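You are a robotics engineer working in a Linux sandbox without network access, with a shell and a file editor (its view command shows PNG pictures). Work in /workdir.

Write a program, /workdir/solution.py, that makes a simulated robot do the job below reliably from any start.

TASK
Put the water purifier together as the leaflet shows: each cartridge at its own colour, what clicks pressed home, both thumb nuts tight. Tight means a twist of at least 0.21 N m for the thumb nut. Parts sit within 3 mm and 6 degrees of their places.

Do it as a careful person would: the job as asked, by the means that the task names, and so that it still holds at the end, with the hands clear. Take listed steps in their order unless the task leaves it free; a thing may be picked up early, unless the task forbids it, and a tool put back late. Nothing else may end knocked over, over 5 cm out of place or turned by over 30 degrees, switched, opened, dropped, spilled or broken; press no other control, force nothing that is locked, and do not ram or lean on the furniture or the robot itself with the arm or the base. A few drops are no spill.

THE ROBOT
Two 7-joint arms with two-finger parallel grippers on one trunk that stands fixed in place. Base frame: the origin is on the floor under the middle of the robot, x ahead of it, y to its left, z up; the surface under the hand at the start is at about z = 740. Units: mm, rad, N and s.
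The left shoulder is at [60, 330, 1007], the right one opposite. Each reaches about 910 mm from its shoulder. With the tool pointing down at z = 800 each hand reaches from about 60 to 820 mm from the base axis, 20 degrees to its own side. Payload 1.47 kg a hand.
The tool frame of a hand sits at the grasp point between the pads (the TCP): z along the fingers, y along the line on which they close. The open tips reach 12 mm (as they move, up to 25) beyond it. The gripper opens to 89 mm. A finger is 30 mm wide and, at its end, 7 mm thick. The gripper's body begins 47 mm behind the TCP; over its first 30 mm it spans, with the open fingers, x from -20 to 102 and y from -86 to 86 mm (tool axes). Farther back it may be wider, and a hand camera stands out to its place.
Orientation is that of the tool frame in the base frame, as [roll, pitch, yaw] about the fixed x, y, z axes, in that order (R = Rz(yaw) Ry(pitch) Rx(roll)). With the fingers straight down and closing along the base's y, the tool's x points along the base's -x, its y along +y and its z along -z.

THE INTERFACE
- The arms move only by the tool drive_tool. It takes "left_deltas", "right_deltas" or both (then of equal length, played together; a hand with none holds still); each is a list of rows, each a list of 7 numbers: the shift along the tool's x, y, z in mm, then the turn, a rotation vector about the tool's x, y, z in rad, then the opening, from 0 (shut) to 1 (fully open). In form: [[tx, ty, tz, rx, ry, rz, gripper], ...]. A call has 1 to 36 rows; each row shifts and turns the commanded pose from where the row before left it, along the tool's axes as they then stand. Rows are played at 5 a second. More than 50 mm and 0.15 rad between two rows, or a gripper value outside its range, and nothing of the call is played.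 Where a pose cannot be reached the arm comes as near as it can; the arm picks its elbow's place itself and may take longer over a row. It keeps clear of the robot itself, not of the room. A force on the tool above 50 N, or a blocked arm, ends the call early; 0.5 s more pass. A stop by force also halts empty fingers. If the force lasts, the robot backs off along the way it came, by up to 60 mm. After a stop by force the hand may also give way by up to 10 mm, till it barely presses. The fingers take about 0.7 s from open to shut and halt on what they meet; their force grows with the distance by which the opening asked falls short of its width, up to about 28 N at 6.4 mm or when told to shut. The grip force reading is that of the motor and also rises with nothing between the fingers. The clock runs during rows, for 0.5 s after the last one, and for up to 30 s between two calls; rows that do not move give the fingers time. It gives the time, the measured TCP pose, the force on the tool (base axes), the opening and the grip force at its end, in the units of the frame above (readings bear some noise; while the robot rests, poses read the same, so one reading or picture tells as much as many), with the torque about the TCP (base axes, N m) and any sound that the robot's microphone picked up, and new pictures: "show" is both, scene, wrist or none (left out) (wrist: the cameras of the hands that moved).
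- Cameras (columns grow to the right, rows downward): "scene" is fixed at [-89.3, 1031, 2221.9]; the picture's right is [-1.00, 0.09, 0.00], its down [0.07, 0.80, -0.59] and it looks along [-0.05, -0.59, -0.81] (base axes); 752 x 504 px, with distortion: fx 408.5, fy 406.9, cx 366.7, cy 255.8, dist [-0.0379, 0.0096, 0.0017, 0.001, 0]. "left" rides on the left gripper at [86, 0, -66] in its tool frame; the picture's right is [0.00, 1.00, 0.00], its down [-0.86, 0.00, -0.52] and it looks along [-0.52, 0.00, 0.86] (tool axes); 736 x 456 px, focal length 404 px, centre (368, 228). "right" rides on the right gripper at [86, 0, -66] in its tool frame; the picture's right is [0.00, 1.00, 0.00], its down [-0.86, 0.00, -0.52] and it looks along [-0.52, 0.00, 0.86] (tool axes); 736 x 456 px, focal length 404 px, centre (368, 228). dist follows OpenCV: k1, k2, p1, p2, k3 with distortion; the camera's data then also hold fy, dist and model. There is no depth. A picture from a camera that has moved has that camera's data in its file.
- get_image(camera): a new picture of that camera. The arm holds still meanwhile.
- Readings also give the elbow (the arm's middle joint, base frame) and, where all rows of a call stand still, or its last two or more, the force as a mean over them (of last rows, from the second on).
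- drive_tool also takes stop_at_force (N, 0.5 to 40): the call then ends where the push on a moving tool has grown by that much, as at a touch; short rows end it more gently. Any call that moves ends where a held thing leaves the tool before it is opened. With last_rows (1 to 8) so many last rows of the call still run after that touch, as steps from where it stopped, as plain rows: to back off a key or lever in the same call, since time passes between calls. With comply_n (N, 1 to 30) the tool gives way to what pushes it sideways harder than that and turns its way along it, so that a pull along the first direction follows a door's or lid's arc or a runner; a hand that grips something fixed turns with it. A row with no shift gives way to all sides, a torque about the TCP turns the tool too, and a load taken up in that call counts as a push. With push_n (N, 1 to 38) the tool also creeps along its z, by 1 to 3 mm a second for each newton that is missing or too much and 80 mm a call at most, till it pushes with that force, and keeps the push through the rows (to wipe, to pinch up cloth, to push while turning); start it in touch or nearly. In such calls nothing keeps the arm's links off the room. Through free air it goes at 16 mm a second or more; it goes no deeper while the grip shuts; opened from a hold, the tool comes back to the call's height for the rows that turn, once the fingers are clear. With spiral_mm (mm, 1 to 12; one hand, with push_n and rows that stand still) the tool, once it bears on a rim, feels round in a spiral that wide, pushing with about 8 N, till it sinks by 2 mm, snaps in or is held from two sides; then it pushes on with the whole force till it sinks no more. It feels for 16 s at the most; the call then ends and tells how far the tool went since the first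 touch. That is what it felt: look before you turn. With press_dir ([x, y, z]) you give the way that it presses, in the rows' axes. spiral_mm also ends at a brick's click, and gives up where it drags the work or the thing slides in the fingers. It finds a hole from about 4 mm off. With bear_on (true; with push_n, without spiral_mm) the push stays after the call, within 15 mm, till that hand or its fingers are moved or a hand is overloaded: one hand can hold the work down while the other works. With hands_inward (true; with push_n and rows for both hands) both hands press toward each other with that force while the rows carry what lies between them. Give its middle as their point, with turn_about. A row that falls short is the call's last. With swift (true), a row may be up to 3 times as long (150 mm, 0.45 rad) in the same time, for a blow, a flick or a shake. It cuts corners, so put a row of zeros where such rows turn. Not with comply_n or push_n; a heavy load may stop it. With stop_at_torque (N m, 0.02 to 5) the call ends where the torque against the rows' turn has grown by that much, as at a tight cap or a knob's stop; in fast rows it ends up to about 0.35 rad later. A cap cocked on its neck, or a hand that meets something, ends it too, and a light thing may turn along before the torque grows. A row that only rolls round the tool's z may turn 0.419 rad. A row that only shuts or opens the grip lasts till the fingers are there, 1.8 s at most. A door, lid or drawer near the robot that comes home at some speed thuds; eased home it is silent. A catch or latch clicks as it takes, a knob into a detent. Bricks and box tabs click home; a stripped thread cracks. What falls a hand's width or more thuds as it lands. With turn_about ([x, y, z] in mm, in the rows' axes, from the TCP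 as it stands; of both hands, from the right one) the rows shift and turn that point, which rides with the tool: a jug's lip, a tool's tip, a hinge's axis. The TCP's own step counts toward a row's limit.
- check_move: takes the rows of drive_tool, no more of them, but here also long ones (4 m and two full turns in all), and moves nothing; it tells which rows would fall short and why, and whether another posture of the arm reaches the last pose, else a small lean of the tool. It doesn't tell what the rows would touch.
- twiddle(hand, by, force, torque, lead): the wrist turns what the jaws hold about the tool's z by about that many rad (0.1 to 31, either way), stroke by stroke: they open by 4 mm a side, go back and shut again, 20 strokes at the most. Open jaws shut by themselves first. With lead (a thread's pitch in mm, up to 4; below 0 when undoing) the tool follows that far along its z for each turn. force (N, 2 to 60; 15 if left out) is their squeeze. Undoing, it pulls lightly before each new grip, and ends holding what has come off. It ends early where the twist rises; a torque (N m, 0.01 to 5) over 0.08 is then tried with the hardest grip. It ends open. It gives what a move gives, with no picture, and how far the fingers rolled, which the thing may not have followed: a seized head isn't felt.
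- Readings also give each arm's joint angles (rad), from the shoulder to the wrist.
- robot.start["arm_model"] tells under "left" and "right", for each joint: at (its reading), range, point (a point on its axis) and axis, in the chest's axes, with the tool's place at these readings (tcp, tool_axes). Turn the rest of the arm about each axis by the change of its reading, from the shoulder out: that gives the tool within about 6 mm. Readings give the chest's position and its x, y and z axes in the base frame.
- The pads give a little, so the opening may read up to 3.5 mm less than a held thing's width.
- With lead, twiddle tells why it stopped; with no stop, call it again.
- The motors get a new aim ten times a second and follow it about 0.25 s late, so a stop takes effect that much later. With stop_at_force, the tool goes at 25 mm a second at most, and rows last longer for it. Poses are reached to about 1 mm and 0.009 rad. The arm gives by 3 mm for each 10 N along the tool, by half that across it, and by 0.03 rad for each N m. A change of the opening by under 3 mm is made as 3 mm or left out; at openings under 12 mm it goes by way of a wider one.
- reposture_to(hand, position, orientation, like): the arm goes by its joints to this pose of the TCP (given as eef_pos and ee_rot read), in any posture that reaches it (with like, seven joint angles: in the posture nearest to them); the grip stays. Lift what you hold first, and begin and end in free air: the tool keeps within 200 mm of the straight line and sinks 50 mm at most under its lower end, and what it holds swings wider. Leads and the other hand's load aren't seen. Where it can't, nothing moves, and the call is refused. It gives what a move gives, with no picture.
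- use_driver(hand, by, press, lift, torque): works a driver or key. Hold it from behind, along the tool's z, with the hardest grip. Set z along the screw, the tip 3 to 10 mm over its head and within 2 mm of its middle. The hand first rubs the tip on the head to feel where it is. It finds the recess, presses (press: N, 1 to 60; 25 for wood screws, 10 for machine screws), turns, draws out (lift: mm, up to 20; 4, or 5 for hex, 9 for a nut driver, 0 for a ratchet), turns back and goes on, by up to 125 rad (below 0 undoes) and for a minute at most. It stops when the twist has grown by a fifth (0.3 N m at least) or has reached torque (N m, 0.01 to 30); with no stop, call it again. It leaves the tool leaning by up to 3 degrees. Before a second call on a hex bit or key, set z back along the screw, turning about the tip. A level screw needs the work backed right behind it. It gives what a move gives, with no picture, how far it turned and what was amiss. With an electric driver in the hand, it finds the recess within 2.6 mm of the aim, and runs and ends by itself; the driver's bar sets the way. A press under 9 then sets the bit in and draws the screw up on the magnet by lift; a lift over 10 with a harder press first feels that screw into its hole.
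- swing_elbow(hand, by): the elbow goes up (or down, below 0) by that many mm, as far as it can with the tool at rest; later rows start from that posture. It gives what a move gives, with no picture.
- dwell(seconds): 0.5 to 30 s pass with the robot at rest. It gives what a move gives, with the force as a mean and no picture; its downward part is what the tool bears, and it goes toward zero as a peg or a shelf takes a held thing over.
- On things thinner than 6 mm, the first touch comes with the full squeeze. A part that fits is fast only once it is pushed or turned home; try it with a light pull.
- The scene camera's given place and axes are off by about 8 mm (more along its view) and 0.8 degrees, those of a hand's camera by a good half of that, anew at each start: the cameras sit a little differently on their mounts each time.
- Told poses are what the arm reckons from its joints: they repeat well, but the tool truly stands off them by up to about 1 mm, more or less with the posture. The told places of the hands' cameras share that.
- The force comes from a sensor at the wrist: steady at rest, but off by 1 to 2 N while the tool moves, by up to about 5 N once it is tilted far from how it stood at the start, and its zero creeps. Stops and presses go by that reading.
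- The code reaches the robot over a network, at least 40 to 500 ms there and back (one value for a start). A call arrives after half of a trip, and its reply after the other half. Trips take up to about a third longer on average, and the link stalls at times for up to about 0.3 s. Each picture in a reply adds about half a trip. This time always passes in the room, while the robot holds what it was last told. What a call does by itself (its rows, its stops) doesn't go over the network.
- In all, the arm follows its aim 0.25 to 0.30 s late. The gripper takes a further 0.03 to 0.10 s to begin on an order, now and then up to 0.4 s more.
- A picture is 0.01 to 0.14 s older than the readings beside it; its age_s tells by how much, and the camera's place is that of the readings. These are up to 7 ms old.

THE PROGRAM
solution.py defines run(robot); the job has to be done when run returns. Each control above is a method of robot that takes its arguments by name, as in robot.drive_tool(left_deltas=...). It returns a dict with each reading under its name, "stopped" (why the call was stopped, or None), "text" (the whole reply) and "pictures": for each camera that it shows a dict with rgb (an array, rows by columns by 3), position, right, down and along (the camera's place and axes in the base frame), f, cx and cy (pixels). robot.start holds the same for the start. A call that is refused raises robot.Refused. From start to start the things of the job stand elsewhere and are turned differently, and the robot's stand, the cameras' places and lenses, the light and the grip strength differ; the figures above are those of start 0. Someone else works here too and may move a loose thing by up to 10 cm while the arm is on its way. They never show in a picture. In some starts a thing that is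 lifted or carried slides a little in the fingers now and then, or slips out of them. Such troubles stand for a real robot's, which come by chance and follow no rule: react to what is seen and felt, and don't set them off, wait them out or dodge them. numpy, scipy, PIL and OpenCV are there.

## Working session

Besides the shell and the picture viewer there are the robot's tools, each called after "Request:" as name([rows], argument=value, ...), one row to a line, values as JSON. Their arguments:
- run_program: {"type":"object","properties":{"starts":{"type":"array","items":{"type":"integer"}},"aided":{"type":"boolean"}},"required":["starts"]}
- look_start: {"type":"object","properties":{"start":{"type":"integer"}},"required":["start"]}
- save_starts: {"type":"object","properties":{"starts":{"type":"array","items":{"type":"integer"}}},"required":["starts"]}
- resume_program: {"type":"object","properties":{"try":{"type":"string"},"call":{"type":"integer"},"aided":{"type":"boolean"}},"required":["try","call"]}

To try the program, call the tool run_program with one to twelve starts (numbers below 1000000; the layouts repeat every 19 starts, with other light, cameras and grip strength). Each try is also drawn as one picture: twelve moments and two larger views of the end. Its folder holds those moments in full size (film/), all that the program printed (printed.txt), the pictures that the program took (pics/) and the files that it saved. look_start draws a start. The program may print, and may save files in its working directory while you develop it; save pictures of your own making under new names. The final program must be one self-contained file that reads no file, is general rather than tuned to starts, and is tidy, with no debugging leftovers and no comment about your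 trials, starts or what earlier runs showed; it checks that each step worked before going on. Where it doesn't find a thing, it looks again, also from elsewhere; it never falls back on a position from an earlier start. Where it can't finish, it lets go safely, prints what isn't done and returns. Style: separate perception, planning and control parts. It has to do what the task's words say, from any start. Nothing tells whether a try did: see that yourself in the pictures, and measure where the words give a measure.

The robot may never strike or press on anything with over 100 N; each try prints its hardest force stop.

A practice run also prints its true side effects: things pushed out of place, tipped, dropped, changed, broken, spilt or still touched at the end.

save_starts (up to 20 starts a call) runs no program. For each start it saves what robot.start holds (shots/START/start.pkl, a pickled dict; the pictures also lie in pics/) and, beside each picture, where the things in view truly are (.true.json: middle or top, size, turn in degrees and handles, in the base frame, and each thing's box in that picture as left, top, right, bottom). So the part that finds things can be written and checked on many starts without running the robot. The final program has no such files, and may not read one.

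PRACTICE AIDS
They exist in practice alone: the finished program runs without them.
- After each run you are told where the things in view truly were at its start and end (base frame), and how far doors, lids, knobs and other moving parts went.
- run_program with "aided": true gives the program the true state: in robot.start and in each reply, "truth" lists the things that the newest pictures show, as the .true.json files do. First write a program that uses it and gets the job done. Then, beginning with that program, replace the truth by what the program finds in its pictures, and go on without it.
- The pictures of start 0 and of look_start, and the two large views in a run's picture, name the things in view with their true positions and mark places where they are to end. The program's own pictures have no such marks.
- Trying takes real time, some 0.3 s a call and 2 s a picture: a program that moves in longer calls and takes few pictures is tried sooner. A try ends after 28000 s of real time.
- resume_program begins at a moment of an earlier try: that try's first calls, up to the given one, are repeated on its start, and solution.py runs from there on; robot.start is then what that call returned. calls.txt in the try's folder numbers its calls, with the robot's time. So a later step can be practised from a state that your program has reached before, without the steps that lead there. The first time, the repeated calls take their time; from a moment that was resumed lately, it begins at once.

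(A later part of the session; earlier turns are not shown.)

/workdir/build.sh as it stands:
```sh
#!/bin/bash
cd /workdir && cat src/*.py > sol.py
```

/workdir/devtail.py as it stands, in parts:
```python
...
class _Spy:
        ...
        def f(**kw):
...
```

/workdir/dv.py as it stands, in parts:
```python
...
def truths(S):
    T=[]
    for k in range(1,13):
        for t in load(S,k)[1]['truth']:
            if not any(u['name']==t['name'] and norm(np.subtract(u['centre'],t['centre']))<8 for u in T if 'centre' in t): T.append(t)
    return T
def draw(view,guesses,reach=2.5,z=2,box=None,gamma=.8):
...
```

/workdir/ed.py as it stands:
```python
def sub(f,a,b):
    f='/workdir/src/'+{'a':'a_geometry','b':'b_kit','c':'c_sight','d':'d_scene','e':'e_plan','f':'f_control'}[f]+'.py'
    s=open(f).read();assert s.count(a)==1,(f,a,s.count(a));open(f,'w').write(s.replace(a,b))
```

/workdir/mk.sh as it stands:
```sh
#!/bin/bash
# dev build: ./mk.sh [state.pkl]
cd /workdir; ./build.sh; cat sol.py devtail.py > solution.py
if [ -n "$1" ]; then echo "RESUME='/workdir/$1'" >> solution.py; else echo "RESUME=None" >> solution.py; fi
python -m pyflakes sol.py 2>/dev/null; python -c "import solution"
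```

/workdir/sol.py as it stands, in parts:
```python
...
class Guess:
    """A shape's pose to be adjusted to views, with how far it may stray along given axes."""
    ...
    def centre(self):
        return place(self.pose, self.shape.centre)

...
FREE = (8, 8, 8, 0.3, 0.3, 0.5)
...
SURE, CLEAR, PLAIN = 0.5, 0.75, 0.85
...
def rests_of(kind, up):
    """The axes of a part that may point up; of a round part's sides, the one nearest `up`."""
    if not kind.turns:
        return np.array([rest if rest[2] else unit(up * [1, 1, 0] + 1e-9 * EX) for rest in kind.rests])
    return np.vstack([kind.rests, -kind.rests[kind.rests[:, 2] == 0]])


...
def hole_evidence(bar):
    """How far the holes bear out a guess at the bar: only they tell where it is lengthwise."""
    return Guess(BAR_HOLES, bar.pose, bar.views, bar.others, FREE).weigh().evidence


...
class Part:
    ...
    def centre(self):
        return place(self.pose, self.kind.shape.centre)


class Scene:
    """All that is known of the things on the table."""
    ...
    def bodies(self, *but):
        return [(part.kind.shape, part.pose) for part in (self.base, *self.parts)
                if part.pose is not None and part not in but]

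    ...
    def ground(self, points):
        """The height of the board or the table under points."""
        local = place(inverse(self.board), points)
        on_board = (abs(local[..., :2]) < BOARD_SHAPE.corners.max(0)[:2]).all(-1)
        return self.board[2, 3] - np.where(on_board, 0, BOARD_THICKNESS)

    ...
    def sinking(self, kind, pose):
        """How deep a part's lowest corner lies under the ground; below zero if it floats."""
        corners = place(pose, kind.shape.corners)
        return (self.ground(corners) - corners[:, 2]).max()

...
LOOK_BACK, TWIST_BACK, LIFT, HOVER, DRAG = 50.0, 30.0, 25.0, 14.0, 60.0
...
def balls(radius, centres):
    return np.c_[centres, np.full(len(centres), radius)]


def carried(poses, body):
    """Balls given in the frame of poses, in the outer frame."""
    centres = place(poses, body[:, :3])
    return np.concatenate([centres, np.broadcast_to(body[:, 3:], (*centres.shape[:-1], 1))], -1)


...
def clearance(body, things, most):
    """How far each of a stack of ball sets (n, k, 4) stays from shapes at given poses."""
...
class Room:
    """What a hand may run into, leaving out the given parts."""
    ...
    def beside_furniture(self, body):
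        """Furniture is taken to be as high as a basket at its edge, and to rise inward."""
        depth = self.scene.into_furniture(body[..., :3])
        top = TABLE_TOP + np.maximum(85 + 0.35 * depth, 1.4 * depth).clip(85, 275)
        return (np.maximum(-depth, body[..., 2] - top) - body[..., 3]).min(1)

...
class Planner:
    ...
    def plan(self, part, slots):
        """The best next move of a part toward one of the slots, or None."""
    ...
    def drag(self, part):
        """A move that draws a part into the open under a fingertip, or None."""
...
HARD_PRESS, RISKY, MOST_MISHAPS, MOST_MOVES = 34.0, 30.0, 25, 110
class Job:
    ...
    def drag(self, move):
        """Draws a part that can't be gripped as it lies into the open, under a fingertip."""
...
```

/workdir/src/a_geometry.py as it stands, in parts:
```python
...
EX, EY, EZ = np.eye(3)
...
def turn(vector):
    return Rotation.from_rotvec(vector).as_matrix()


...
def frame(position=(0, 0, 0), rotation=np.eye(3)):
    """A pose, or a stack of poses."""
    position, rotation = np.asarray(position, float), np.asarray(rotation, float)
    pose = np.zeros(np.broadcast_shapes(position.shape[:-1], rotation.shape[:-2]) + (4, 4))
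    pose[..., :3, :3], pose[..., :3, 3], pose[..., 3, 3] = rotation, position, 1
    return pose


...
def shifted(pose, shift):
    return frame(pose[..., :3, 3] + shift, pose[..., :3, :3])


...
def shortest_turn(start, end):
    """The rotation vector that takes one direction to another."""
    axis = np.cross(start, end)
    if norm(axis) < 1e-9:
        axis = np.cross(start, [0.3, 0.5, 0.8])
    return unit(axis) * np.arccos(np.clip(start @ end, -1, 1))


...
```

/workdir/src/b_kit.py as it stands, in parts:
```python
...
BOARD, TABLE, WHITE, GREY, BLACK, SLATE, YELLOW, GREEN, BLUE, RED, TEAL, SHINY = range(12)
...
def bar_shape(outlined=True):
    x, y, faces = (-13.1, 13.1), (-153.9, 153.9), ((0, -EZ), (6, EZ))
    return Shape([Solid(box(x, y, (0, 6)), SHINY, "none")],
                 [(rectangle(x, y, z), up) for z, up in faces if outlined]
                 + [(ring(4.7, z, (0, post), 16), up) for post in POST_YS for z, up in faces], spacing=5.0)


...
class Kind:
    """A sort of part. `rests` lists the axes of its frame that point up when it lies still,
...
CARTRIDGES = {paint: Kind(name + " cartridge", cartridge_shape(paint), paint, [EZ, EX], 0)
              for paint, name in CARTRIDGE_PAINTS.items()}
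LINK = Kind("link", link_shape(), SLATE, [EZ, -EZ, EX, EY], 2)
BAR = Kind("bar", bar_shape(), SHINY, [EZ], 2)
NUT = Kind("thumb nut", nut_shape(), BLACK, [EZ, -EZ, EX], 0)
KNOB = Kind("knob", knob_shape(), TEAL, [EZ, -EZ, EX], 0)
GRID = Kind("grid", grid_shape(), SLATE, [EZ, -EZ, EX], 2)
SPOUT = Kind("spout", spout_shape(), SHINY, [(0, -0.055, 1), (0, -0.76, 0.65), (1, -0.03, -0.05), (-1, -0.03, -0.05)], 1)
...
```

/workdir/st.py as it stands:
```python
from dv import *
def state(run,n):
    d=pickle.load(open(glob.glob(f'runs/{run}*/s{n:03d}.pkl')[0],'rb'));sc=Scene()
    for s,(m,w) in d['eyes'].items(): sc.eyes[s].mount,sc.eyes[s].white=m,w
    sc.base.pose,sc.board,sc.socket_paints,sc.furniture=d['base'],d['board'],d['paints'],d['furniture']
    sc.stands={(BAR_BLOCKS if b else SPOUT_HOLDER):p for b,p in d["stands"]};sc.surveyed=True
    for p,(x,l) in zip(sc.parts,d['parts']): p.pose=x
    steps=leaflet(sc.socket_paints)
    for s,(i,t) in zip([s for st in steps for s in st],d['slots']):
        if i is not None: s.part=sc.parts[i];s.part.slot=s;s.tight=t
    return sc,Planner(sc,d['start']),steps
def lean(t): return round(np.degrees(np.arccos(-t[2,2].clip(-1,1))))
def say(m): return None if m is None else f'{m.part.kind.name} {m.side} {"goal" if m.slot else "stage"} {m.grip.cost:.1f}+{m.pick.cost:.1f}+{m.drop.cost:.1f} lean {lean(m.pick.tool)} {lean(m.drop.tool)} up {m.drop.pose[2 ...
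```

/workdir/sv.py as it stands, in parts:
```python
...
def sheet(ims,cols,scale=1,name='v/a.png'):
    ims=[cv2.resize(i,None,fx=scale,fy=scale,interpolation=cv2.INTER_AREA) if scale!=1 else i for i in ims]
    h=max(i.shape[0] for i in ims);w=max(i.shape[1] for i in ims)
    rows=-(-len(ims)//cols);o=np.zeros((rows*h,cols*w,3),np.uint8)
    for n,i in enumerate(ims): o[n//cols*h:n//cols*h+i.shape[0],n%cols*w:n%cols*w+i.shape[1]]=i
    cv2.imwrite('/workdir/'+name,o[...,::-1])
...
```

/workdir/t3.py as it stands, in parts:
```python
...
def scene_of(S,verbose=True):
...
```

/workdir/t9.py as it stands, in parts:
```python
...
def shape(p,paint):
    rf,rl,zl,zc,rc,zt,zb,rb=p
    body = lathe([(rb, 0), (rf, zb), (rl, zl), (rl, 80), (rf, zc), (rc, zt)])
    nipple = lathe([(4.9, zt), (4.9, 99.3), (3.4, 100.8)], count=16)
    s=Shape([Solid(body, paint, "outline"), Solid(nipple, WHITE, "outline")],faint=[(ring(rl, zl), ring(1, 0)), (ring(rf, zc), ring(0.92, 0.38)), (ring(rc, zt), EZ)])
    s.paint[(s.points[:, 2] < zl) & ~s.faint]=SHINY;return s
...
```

```bash
cd /workdir; python - <<'E'
from ed import sub
sub('d','hole_evidence(guess) < -15','hole_evidence(guess) < -5')
sub('d','if kind is BAR and hole_evidence(guess) < 20:','if kind is BAR and (len(guess.views) < 2 or hole_evidence(guess) < 20):')
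E
./build.sh; cat > t30.py <<'E'
# chains of moves from every rest pose at random places
from st import *
run=sys.argv[1];rng=np.random.default_rng(int(sys.argv[2]));names=sys.argv[3:]
for kind,si in ((CARTRIDGES[BLUE],0),(LINK,1),(BAR,2),(NUT,3),(KNOB,4),(GRID,4),(SPOUT,5)):
    if names and not any(n in kind.name for n in names): continue
    ups=[r for r in rests_of(kind,EX)]+([-EZ] if kind is BAR else [])
    for up in ups:
      for rep in range(2):
        sc,pl,steps=state(run,26);x0,y0=sc.base.pose[:2,3];left=list(sc.parts)
        part=[p for p in sc.parts if p.kind is kind][-1];left.remove(part)
        for k,st in enumerate(steps[:si+1]):
            for s in st:
                p=next((p for p in left if p.kind is s.kind),None)
                if p is not None and (k<si or s.kind is kind or k==0): left.remove(p);p.pose=sc.base.pose@s.home;p.slot=s;s.part=p
        for _ in range(500):
            R=turn(rng.uniform(0,7)*EZ)@turn(shortest_turn(up,EZ));c=np.array([rng.uniform(330,x0+150),rng.uniform(y0-420,y0+380),800])
            pose=frame(c-R@kind.shape.centre,R);pose=shifted(pose,sc.sinking(kind,pose)*EZ);part.pose=pose
            B=carried(pose[None],balls(0,kind.skin));room=Room(sc,part)
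            g=sc.ground(B[0,:,:3])
            if clearance(B,room.firm+room.loose,30)[0]>12 and room.beside_furniture(B)[0]>10 and np.ptp(g)==0: break
        out=f'{kind.name} up {up.round(1)} at {(part.centre[:2]-[0,y0]).round()}:';t=time.time()
        for n in range(5):
            slots=[s for s in steps[si] if s.kind is kind and s.part is None]
            m=pl.plan(part,slots)
            if m is None or m.cost>RISKY:
                d=pl.drag(part)
                if d is not None: out+=' DRAG';part.pose=shifted(part.pose,(d.drop.tool-d.pick.tool)[:3,3]);continue
            if m is None: out+=' NONE !!!';break
            out+=f' [{m.side[0]} {m.cost:.0f} {lean(m.pick.tool)}/{lean(m.drop.tool)} '+('GOAL]' if m.slot else f'up{m.drop.pose[2,2]:.1f} h{-sc.sinking(kind,m.drop.pose):.0f}]')
            if m.slot: break
            part.pose=shifted(m.drop.pose,sc.sinking(kind,m.drop.pose)*EZ)
        else: out+=' LOOP !!!'
        print(out,flush=True)
E
export OMP_NUM_THREADS=1; (python t30.py 029_start42 1 > o1.txt 2>&1 &  python t30.py 029_start45 2 > o2.txt 2>&1; wait); cat o1.txt; echo; cat o2.txt
```

```text
blue cartridge up [0. 0. 1.] at [491. -81.]: [r 0 10/10 GOAL]
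blue cartridge up [0. 0. 1.] at [399. -98.]: [r 0 10/10 GOAL]
blue cartridge up [1. 0. 0.] at [413. 356.]: [l 7 45/45 up1.0 h-0] [r 0 10/10 GOAL]
blue cartridge up [1. 0. 0.] at [390.  79.]: [l 7 45/45 up1.0 h-0] [r 0 10/10 GOAL]
link up [0. 0. 1.] at [646. 314.]: [l 2 32/32 GOAL]
link up [0. 0. 1.] at [660. 262.]: [l 2 32/32 GOAL]
link up [-0. -0. -1.] at [464. 252.]: [l 10 45/45 up0.0 h-0] [r 4 45/45 GOAL]
link up [-0. -0. -1.] at [429. 222.]: [l 11 32/58 up0.0 h-0] [l 4 45/45 GOAL]
link up [1. 0. 0.] at [372. 264.]: [l 8 0/0 up0.0 h-0] [l 16 0/0 up0.0 h-0] [l 16 0/0 up0.0 h-0] [l 16 0/0 up0.0 h-0] [l 16 0/0 up0.0 h-0] LOOP !!!
link up [1. 0. 0.] at [334.  97.]: [l 8 0/0 up0.0 h-0] [l 16 0/0 up0.0 h-0] [l 16 0/0 up0.0 h-0] [l 16 0/0 up0.0 h-0] [l 16 0/0 up0.0 h-0] LOOP !!!
link up [0. 1. 0.] at [ 760. -194.]: [r 8 45/45 GOAL]
link up [0. 1. 0.] at [659. 224.]: [l 8 0/0 up0.0 h-0] [r 4 45/45 GOAL]
link up [-1. -0. -0.] at [407. -34.]: [l 16 0/0 up0.0 h-0] [l 16 0/0 up0.0 h-0] [l 16 0/0 up0.0 h-0] [l 16 0/0 up0.0 h-0] [l 16 0/0 up0.0 h-0] LOOP !!!
link up [-1. -0. -0.] at [548.  52.]: [l 9 10/10 up0.0 h-0] [l 16 0/0 up0.0 h-0] [l 16 0/0 up0.0 h-0] [l 16 0/0 up0.0 h-0] [l 16 0/0 up0.0 h-0] LOOP !!!
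link up [-0. -1. -0.] at [677. 315.]: [l 8 0/0 up0.0 h-0] [r 4 45/45 GOAL]
link up [-0. -1. -0.] at [ 726. -251.]: [r 11 32/58 up1.0 h-0] [r 0 10/10 GOAL]
bar up [0. 0. 1.] at [362. 240.]: [l 5 32/32 GOAL]
bar up [0. 0. 1.] at [465. -83.]: [r 4 20/20 GOAL]
bar up [-0. -0. -1.] at [ 455. -215.]: [r 4 20/20 GOAL]
bar up [-0. -0. -1.] at [ 396. -119.]: [r 4 20/20 GOAL]
thumb nut up [0. 0. 1.] at [ 435. -193.]: [r 0 0/0 GOAL]
thumb nut up [0. 0. 1.] at [491.  41.]: [r 0 0/0 GOAL]
thumb nut up [-0. -0. -1.] at [729. 213.]: [l 13 58/32 up0.0 h7] [r 4 45/45 GOAL]
thumb nut up [-0. -0. -1.] at [637. 314.]: [l 13 58/32 up0.0 h7] [r 4 45/45 GOAL]
thumb nut up [1. 0. 0.] at [ 440. -314.]: [r 8 32/58 GOAL]
thumb nut up [1. 0. 0.] at [ 734. -184.]: [r 10 10/20 up0.0 h-0] [r 4 45/45 GOAL]
knob up [0. 0. 1.] at [394. 167.]: [l 1 0/0 GOAL]
knob up [0. 0. 1.] at [839. 187.]: [l 2 32/32 GOAL]
knob up [-0. -0. -1.] at [ 830. -192.]: [r 13 58/32 up0.0 h7] [l 5 45/45 GOAL]
knob up [-0. -0. -1.] at [ 558. -253.]: [r 13 58/32 up0.0 h7] [l 5 45/45 GOAL]
knob up [1. 0. 0.] at [ 339. -177.]: [r 8 10/10 up0.0 h-0] [l 5 45/45 GOAL]
knob up [1. 0. 0.] at [465. 259.]: [l 5 45/45 GOAL]
grid up [0. 0. 1.] at [445.  30.]: [l 1 0/0 GOAL]
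grid up [0. 0. 1.] at [ 733. -219.]: [r 1 0/0 GOAL]
grid up [-0. -0. -1.] at [426. 120.]: DRAG DRAG DRAG DRAG DRAG LOOP !!!
grid up [-0. -0. -1.] at [412. 342.]: DRAG DRAG DRAG DRAG DRAG LOOP !!!
grid up [1. 0. 0.] at [ 593. -305.]: [r 5 45/45 GOAL]
grid up [1. 0. 0.] at [ 472. -313.]: [r 5 45/45 GOAL]
grid up [-1. -0. -0.] at [ 420. -267.]: [r 7 32/58 up1.0 h-0] [l 1 0/0 GOAL]
grid up [-1. -0. -0.] at [ 464. -209.]: [r 5 45/45 GOAL]
spout up [ 0.  -0.1  1. ] at [380. 173.]: [r 1 3/0 GOAL]
spout up [ 0.  -0.1  1. ] at [ 642. -393.]: [r 3 3/0 GOAL]
spout up [ 0.  -0.8  0.6] at [ 340. -355.]: [r 1 39/10 GOAL]
spout up [ 0.  -0.8  0.6] at [ 493. -403.]: [r 1 29/20 GOAL]
spout up [ 1. -0. -0.] at [ 362. -346.]: [r 10 7/7 up-0.0 h0] [l 9 48/45 up1.0 h-0] [r 0 3/0 GOAL]
spout up [ 1. -0. -0.] at [735. 312.]: [l 9 48/45 up1.0 h-0] [r 0 3/0 GOAL]
spout up [-1. -0. -0.] at [364. 352.]: [l 9 48/45 up1.0 h-0] [r 0 3/0 GOAL]
spout up [-1. -0. -0.] at [ 364. -287.]: [r 11 61/32 GOAL]

blue cartridge up [0. 0. 1.] at [ 356. -200.]: [r 0 10/10 GOAL]
blue cartridge up [0. 0. 1.] at [ 417. -143.]: [r 0 0/0 GOAL]
blue cartridge up [1. 0. 0.] at [744. 200.]: [l 8 10/10 up0.0 h0] [l 7 45/45 up1.0 h-0] [r 0 0/0 GOAL]
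blue cartridge up [1. 0. 0.] at [ 380. -336.]: [r 6 58/32 GOAL]
link up [0. 0. 1.] at [606. 270.]: [l 2 32/32 GOAL]
link up [0. 0. 1.] at [ 573. -247.]: [r 4 10/10 GOAL]
link up [-0. -0. -1.] at [348. 142.]: [l 10 45/45 up0.0 h-0] [r 4 45/45 GOAL]
link up [-0. -0. -1.] at [748. 248.]: [l 11 32/58 up0.0 h-0] [l 4 45/45 GOAL]
link up [1. 0. 0.] at [414.  63.]: [l 16 0/0 up0.0 h-0] [l 16 0/0 up0.0 h-0] [l 16 0/0 up0.0 h-0] [l 16 0/0 up0.0 h-0] [l 16 0/0 up0.0 h-0] LOOP !!!
link up [1. 0. 0.] at [339. 246.]: [l 8 0/0 up0.0 h-0] [l 16 0/0 up0.0 h-0] [l 16 0/0 up0.0 h-0] [l 16 0/0 up0.0 h-0] [l 16 0/0 up0.0 h-0] LOOP !!!
link up [0. 1. 0.] at [564. 330.]: [l 5 58/32 GOAL]
link up [0. 1. 0.] at [ 779. -239.]: [r 4 45/45 GOAL]
link up [-1. -0. -0.] at [761. 208.]: [l 8 20/20 up0.0 h-0] [l 16 0/0 up0.0 h-0] [l 16 0/0 up0.0 h-0] [l 16 0/0 up0.0 h-0] [l 16 0/0 up0.0 h-0] LOOP !!!
link up [-1. -0. -0.] at [ 468. -412.]: [r 10 14/11 up0.0 h-0] [l 16 0/0 up0.0 h-0] [l 16 0/0 up0.0 h-0] [l 16 0/0 up0.0 h-0] [l 16 0/0 up0.0 h-0] LOOP !!!
link up [-0. -1. -0.] at [ 381. -374.]: [r 4 45/45 GOAL]
link up [-0. -1. -0.] at [ 333. -302.]: [r 4 45/45 GOAL]
bar up [0. 0. 1.] at [ 358. -253.]: [r 3 10/10 GOAL]
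bar up [0. 0. 1.] at [401.  -6.]: [r 3 0/0 GOAL]
bar up [-0. -0. -1.] at [ 453. -411.]: [r 3 0/0 GOAL]
bar up [-0. -0. -1.] at [ 360. -285.]: [r 3 10/10 GOAL]
thumb nut up [0. 0. 1.] at [ 371. -299.]: [r 0 0/0 GOAL]
thumb nut up [0. 0. 1.] at [ 764. -137.]: [r 0 10/10 GOAL]
thumb nut up [-0. -0. -1.] at [432. 332.]: [l 14 58/32 up0.0 h7] [r 4 45/45 GOAL]
thumb nut up [-0. -0. -1.] at [ 404. -214.]: [r 14 58/32 up0.0 h7] [r 4 45/45 GOAL]
thumb nut up [1. 0. 0.] at [ 413. -175.]: [r 4 45/45 GOAL]
thumb nut up [1. 0. 0.] at [ 543. -198.]: [r 13 45/45 GOAL]
knob up [0. 0. 1.] at [454. 167.]: [l 1 0/0 GOAL]
knob up [0. 0. 1.] at [ 465. -161.]: [r 1 10/10 GOAL]
knob up [-0. -0. -1.] at [ 673. -276.]: DRAG [r 13 58/32 up0.0 h7] [l 5 45/45 GOAL]
knob up [-0. -0. -1.] at [356. 184.]: [r 13 58/32 up0.0 h7] [l 5 45/45 GOAL]
knob up [1. 0. 0.] at [ 635. -246.]: [r 9 20/20 up0.0 h-0] [l 5 58/32 GOAL]
knob up [1. 0. 0.] at [ 573. -214.]: [r 5 45/45 GOAL]
grid up [0. 0. 1.] at [433. 295.]: [l 1 0/0 GOAL]
grid up [0. 0. 1.] at [ 770. -333.]: [r 1 10/10 GOAL]
grid up [-0. -0. -1.] at [756. 316.]: DRAG DRAG DRAG DRAG DRAG LOOP !!!
grid up [-0. -0. -1.] at [ 691. -315.]: DRAG DRAG DRAG DRAG [r 12 46/45 up0.0 h-0] LOOP !!!
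grid up [1. 0. 0.] at [757. 233.]: [l 5 45/45 GOAL]
grid up [1. 0. 0.] at [550. 260.]: [l 5 45/45 GOAL]
grid up [-1. -0. -0.] at [638. 258.]: [l 8 0/0 up0.0 h-0] [r 5 45/45 GOAL]
grid up [-1. -0. -0.] at [434. 223.]: [r 5 45/45 GOAL]
spout up [ 0.  -0.1  1. ] at [ 744. -159.]: [r 0 13/10 GOAL]
spout up [ 0.  -0.1  1. ] at [ 669. -334.]: [r 0 3/0 GOAL]
spout up [ 0.  -0.8  0.6] at [ 613. -306.]: [r 1 29/20 GOAL]
spout up [ 0.  -0.8  0.6] at [416. 205.]: [r 1 29/20 GOAL]
spout up [ 1. -0. -0.] at [424. 223.]: [l 9 48/45 up1.0 h-0] [r 0 3/0 GOAL]
spout up [ 1. -0. -0.] at [740. 316.]: [l 10 48/45 up1.0 h-0] [r 0 3/0 GOAL]
spout up [-1. -0. -0.] at [406. 297.]: [l 9 48/45 up1.0 h-0] [r 0 3/0 GOAL]
spout up [-1. -0. -0.] at [433. 224.]: [l 11 37/58 up1.0 h-0] [r 0 3/0 GOAL]
```

```bash
cd /workdir; python - <<'E'
from ed import sub
sub('e','(-EZ, 6.5, 0.5), (EZ, 7, 0))]','(-EZ, 6.5, 0.5), (EZ, 5.5, 0))]')
sub('e','(EY, 85.4, EX, (0, 0, 10), 8.8, 3),','(EY, 85.4, EX, (0, 0, 21), 8.8, 3),')
E
./build.sh; export OMP_NUM_THREADS=1; (python t30.py 029_start42 3 link grid > o1.txt 2>&1 &  python t30.py 029_start45 4 link grid > o2.txt 2>&1; wait); cat o1.txt o2.txt | grep -vE "up \[0. 0. 1|up \[0. 1|up \[-0. -1"; python p1.py 2>&1 | tail -3; cat p1.py
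```

```text
link up [-0. -0. -1.] at [476.  99.]: [l 10 45/45 up0.0 h-0] [r 4 45/45 GOAL]
link up [-0. -0. -1.] at [ 481. -419.]: [r 10 45/45 up0.0 h-0] [r 4 45/45 GOAL]
link up [1. 0. 0.] at [ 484. -169.]: [r 8 0/0 up0.0 h-0] [l 8 58/32 GOAL]
link up [1. 0. 0.] at [346. 146.]: [l 8 0/0 up0.0 h-0] [l 8 58/32 GOAL]
link up [-1. -0. -0.] at [ 782. -338.]: [r 8 10/10 up0.0 h-0] [l 8 58/32 GOAL]
link up [-1. -0. -0.] at [472.  29.]: [l 8 0/0 up0.0 h-0] [l 8 58/32 GOAL]
grid up [-0. -0. -1.] at [ 374. -265.]: [r 10 45/45 up0.0 h-0] [l 5 45/45 GOAL]
grid up [-0. -0. -1.] at [ 772. -319.]: [r 13 10/10 up-1.0 h-0] [l 10 45/45 up0.0 h-0] [l 5 45/45 GOAL]
grid up [1. 0. 0.] at [584. 260.]: [l 9 32/58 up1.0 h-0] [l 1 0/0 GOAL]
grid up [1. 0. 0.] at [ 695. -249.]: [r 11 45/46 up1.0 h-0] [l 1 0/0 GOAL]
grid up [-1. -0. -0.] at [432. -24.]: [l 5 45/45 GOAL]
grid up [-1. -0. -0.] at [436. 173.]: [l 5 45/45 GOAL]
link up [-0. -0. -1.] at [628. 331.]: [l 10 45/45 up0.0 h-0] [r 4 45/45 GOAL]
link up [-0. -0. -1.] at [455. 324.]: [l 10 45/45 up0.0 h-0] [r 4 45/45 GOAL]
link up [1. 0. 0.] at [652. 197.]: [l 10 32/32 up0.0 h-0] [l 9 58/32 GOAL]
link up [1. 0. 0.] at [433. 350.]: [l 8 0/0 up0.0 h-0] [l 8 58/32 GOAL]
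link up [-1. -0. -0.] at [ 439. -357.]: [r 8 0/0 up0.0 h-0] [l 9 58/32 GOAL]
link up [-1. -0. -0.] at [ 619. -230.]: [r 28 32/58 up1.0 h7] [r 0 10/10 GOAL]
grid up [-0. -0. -1.] at [ 373. -303.]: [r 11 32/58 up0.0 h-0] [r 5 45/45 GOAL]
grid up [-0. -0. -1.] at [752. 230.]: [l 10 45/45 up0.0 h-0] [r 5 45/45 GOAL]
grid up [1. 0. 0.] at [563. 299.]: [l 8 0/0 up0.0 h-0] [r 5 45/45 GOAL]
grid up [1. 0. 0.] at [586. 259.]: [l 8 0/0 up0.0 h-0] [r 5 45/45 GOAL]
grid up [-1. -0. -0.] at [747. 356.]: [l 8 0/0 up0.0 h-0] [r 5 45/45 GOAL]
grid up [-1. -0. -0.] at [359. 212.]: [r 5 45/45 GOAL]
from dv import *
start=pickle.load(open('/workdir/shots/6/start.pkl','rb'))
def lean(t): return round(np.degrees(np.arccos(-t[2,2].clip(-1,1))))
def camup(t): return '^' if t[2,0]>.05 else 'v' if t[2,0]<-.05 else '-'
for S in map(int,sys.argv[1:]):
    sc,V=saved(S);[sc.note_stand(p) for p in sc.parts];pl=Planner(sc,start);t0=time.time();print('START',S,sc.base.pose[:2,3])
    for step in leaflet(sc.socket_paints):
        for n in range(12):
            todo=[s for s in step if s.part is None]
            if not todo: break
            t=time.time()
            mv=[pl.plan(p,[s for s in todo if s.kind is p.kind]) for p in sc.parts if p.slot is None and any(s.kind is p.kind for s in todo)]
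            mv=[m for m in mv if m]
            if not mv or min(m.cost for m in mv)>RISKY:
                D=[d for d in (pl.drag(p) for p in sc.parts if p.slot is None and any(s.kind is p.kind for s in todo)) if d]
                if not D: print('  NO PLAN',[s.kind.name for s in todo]);break
                d=D[0];sh=(d.drop.tool-d.pick.tool)[:3,3];print('  DRAG',d.part.kind.name,d.side,d.cost,lean(d.pick.tool),sh,round(time.time()-t,1));d.part.pose=shifted(d.part.pose,sh);continue
            m=min(mv,key=lambda m:m.cost)
            print(f'  {m.part.kind.name[:10]:10} {m.side[0]} {"goal " if m.slot else "stage"} cost {m.grip.cost:.1f}+{m.pick.cost:.1f}+{m.drop.cost:.1f} lean {lean(m.pick.tool)}{camup(m.pick.tool)} {lean(m.drop.tool)}{camup(m.drop.tool)} up {m.drop.pose[2,2]:.1f} {m.drop.pose[:3,3] if not m.slot else ""} t{time.time()-t:.1f}',flush=True)
            m.part.pose=m.drop.pose
            if m.slot: m.slot.part=m.part;m.part.slot=m.slot
    print('  total',round(time.time()-t0))
```

```bash
cd /workdir; export OMP_NUM_THREADS=1; (python t3.py 19 20 21 22 23 24 25 26 27 28 > o1.txt 2>&1 &  python t3.py 29 30 31 32 33 34 35 36 37 > o2.txt 2>&1; wait); cat o1.txt o2.txt | cut -c1-110
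```

```text
19 True [9.23 0.14]  t 21.4
20 True [9.5  0.85]  t 15.1
21 True [10.06  0.03]  t 44.1
22 True [9.59 0.78] 
   grid err [-0.05  0.26 -3.38] tilt 11/11 agree 0.82 t 13.6
23 True [9.59 0.01]  t 15.6
24 True [9.34 0.49]  t 12.2
25 True [9.87 0.34]  t 19.5
26 True [9.95 0.64]  t 12.7
27 True [9.76 1.38] 
   link err [-452.24  682.16   15.86] tilt 160/0 agree 0.84 t 18.6
28 True [9.06 0.67]  t 22.9
29 True [9.35 0.6 ]  t 14.0
30 True [ 9.17 -0.04]  t 11.6
31 True [9.02 0.95]  t 20.4
32 True [9.82 0.24]  t 23.5
33 True [10.91  0.75]  t 12.7
34 True [10.06  0.76]  t 21.6
35 True [9.59 0.71]  t 13.8
36 True [ 9.3  -0.04] 
   thumb nut err [ 0.33 -0.05 -0.91] tilt 43/36 agree 0.78 t 14.1
37 True [8.96 0.73]  t 57.3
```

```bash
cd /workdir; export OMP_NUM_THREADS=1; (python p1.py 19 20 21 22 23 24 25 26 27 28 > o1.txt 2>&1 &  python p1.py 29 30 31 32 33 34 35 36 37 > o2.txt 2>&1; wait); cat o1.txt o2.txt | awk '/START/{printf "\n%s %s:",$2,$3$4$5;next} /NO PLAN|DRAG|Err/{printf " <%s %s>",$1,$2;next} /cost/{split($0,a,"cost ");split(a[2],b," ");split(b[1],c,"+");t=c[1]+c[2]+c[3]; if ($0~/stage/) printf " %s:s%d",substr($1,1,3),t; else if (t>3.5) printf " %s:%d",substr($1,1,3),t}'
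```

```text
19 [644.67-85.84]: blu:4 red:s8 red:5 gre:s6 thu:3
20 [645.06-34.75]: blu:3 gre:4
21 [645.14-85.74]: blu:4 gre:6 red:s6 yel:s9 lin:4 thu:s5
22 [644.97-35.17]: gre:3 blu:s23 yel:s26
23 [694.18-35.92]: yel:6 red:s8 gre:s6 lin:3 bar:9 thu:4
24 [645.04-85.28]: blu:4 red:s7 gre:s8 gre:4 thu:s4
25 [645.2464.5]: red:s9
26 [645.26-85.02]: gre:5 red:s9 <DRAG blue> blu:s8 thu:s4
27 [694.7315.33]: gre:3 yel:s9 blu:s9 lin:s13 lin:3 bar:10
28 [644.7514.23]: blu:s10
29 [644.7114.77]: gre:4 blu:7 red:s8 red:s6
30 [644.68-35.47]: blu:4 gre:s10 lin:s6
31 [644.614.62]: gre:4 red:5 blu:s11
32 [645.26114.24]: gre:3 blu:7 yel:s10 red:s12 lin:s4 kno:3
33 [695.3814.84]: gre:s7 red:s8 red:3 yel:s26 blu:s14 lin:5 bar:11
34 [694.78114.87]: gre:3 blu:6 yel:s6 lin:s8 bar:3 kno:4
35 [645.14.8]: red:7 yel:s9 blu:s8 blu:s6
36 [644.92-85.76]: gre:4 red:s8 yel:s9 thu:4
37 [644.4814.51]: blu:4 yel:s7 red:s8
```

```bash
cd /workdir; cat > t31.py <<'E'
from t3 import *
S=int(sys.argv[1]);f=Scene.find
def g(self,part,*a,**k):
    r=f(self,part,*a,**k);print(part.kind.name,r and (part.centre.round(),round(part.agreement,2),len(part.views)));return r
Scene.find=g
sc,V=scene_of(S)
print([(t['name'],t['centre'],t['tilt']) for t in truths(S) if 'link' in t['name'] or 'nut' in t['name']])
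ims=[]
for p in sc.parts:
    if p.kind is LINK:
        for v in p.views[:4]: ims.append(draw(v,[Guess(LINK.shape,p.pose,[v],sc.bodies(p),FREE)],z=3,box=360))
sheet(ims,4)
E
OMP_NUM_THREADS=1 python t31.py 27
```

```text
yellow cartridge (array([742., 376., 772.]), np.float64(0.9), 3)
green cartridge (array([685., 263., 772.]), np.float64(0.88), 6)
blue cartridge (array([569., 339., 772.]), np.float64(0.9), 4)
red cartridge (array([745., 250., 800.]), np.float64(0.95), 5)
knob (array([ 828., -248.,  760.]), np.float64(0.94), 5)
bar (array([805.,  15., 764.]), np.float64(1.0), 8)
grid (array([ 548., -269.,  758.]), np.float64(0.95), 6)
link (array([ 737., -404.,  756.]), np.float64(0.85), 3)
link (array([271., 400., 775.]), np.float64(0.84), 1)
spout (array([ 654., -300.,  801.]), np.float64(0.81), 4)
thumb nut (array([528., 404., 753.]), np.float64(0.85), 3)
thumb nut (array([387., 172., 747.]), np.float64(0.96), 3)
27 True [9.76 1.38] 
   link err [-452.24  682.16   15.86] tilt 160/0 agree 0.84 t 13.2
[('link piece', [738.0, -405.0, 757.0], 15), ('link piece', [723.0, -282.0, 759.0], 0), ('thumb nut', [388.0, 171.0, 747.0], 0), ('thumb nut', [528.0, 404.0, 753.0], 42)]
```

View /workdir/v/a.png

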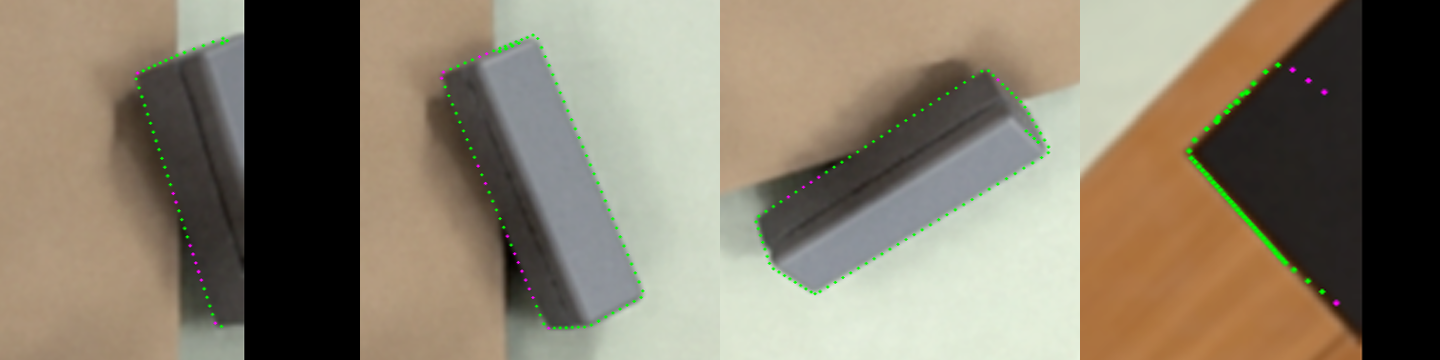

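```bash
cd /workdir; python - <<'E'
from ed import sub
sub('d','''            if kind is BAR and (len(guess.views) < 2 or hole_evidence(guess) < 20):
                continue
''','''            if kind is BAR and (len(guess.views) < 2 or hole_evidence(guess) < 20):
                continue
            lone = len(guess.views) < 2 <= len(views)
            if lone and not lies_flat(kind, guess.pose):
                continue
''')
sub('d','''                if guess.agreement > CLEAR:
                    break''','''                if guess.agreement > CLEAR and not lone:
                    break''')
sub('d','''        flat = (rests_of(kind, pose[2, :3]) @ pose[2, :3]).max() > 0.99
        return sunk < 4 and within.mean() < 0.15 and (borne or (flat and sunk > (-18 if kind is BAR else -3)))
''','''        borne |= lies_flat(kind, pose) and sunk > (-18 if kind is BAR else -3)
        return borne and sunk < 4 and within.mean() < 0.15
''')
sub('d','''def shown(maps''','''def lies_flat(kind, pose):
    return (rests_of(kind, pose[2, :3]) @ pose[2, :3]).max() > 0.99


def shown(maps''')
sub('b','BAR = Kind("bar", bar_shape(), SHINY, [EZ], 2)','BAR = Kind("bar", bar_shape(), SHINY, [EZ, -EZ], 2)')
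E
./build.sh; OMP_NUM_THREADS=1 python t3.py 27 20; grep -n "rests" src/*.py | grep -v "^src/b"; ./mk.sh
```

```text
27 True [9.76 1.38] 
   link err [-0.69  0.7  -0.56] tilt 20/15 agree 0.85 t 11.3
20 True [9.5  0.85] 
   bar err [ 0.05  0.28 -0.08] tilt 180/0 agree 1.00 t 11.5
src/d_scene.py:16:def rests_of(kind, up):
src/d_scene.py:19:        return np.array([rest if rest[2] else unit(up * [1, 1, 0] + 1e-9 * EX) for rest in kind.rests])
src/d_scene.py:20:    return np.vstack([kind.rests, -kind.rests[kind.rests[:, 2] == 0]])
src/d_scene.py:24:    return (rests_of(kind, pose[2, :3]) @ pose[2, :3]).max() > 0.99
src/d_scene.py:388:        rests = rests_of(kind, up)
src/d_scene.py:389:        rest = free.pose[:3, :3] @ rests[(rests @ up).argmax()]
src/d_scene.py:459:        ups = np.array([shortest_turn(rest, EZ) for rest in rests_of(kind, EX)])
src/e_plan.py:346:        for rest in sorted(rests_of(kind, -EY), key=lambda rest: -rest[2]):
src/f_control.py:560:        """Lowers what a hand still holds until it rests, opens, and draws back."""
```

```bash
cd /workdir; python - <<'E'
from ed import sub
sub('b','SHINY, [EZ, -EZ], 2)','SHINY, [EZ], 2)')
E
./mk.sh
```

```text
(no output)
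```

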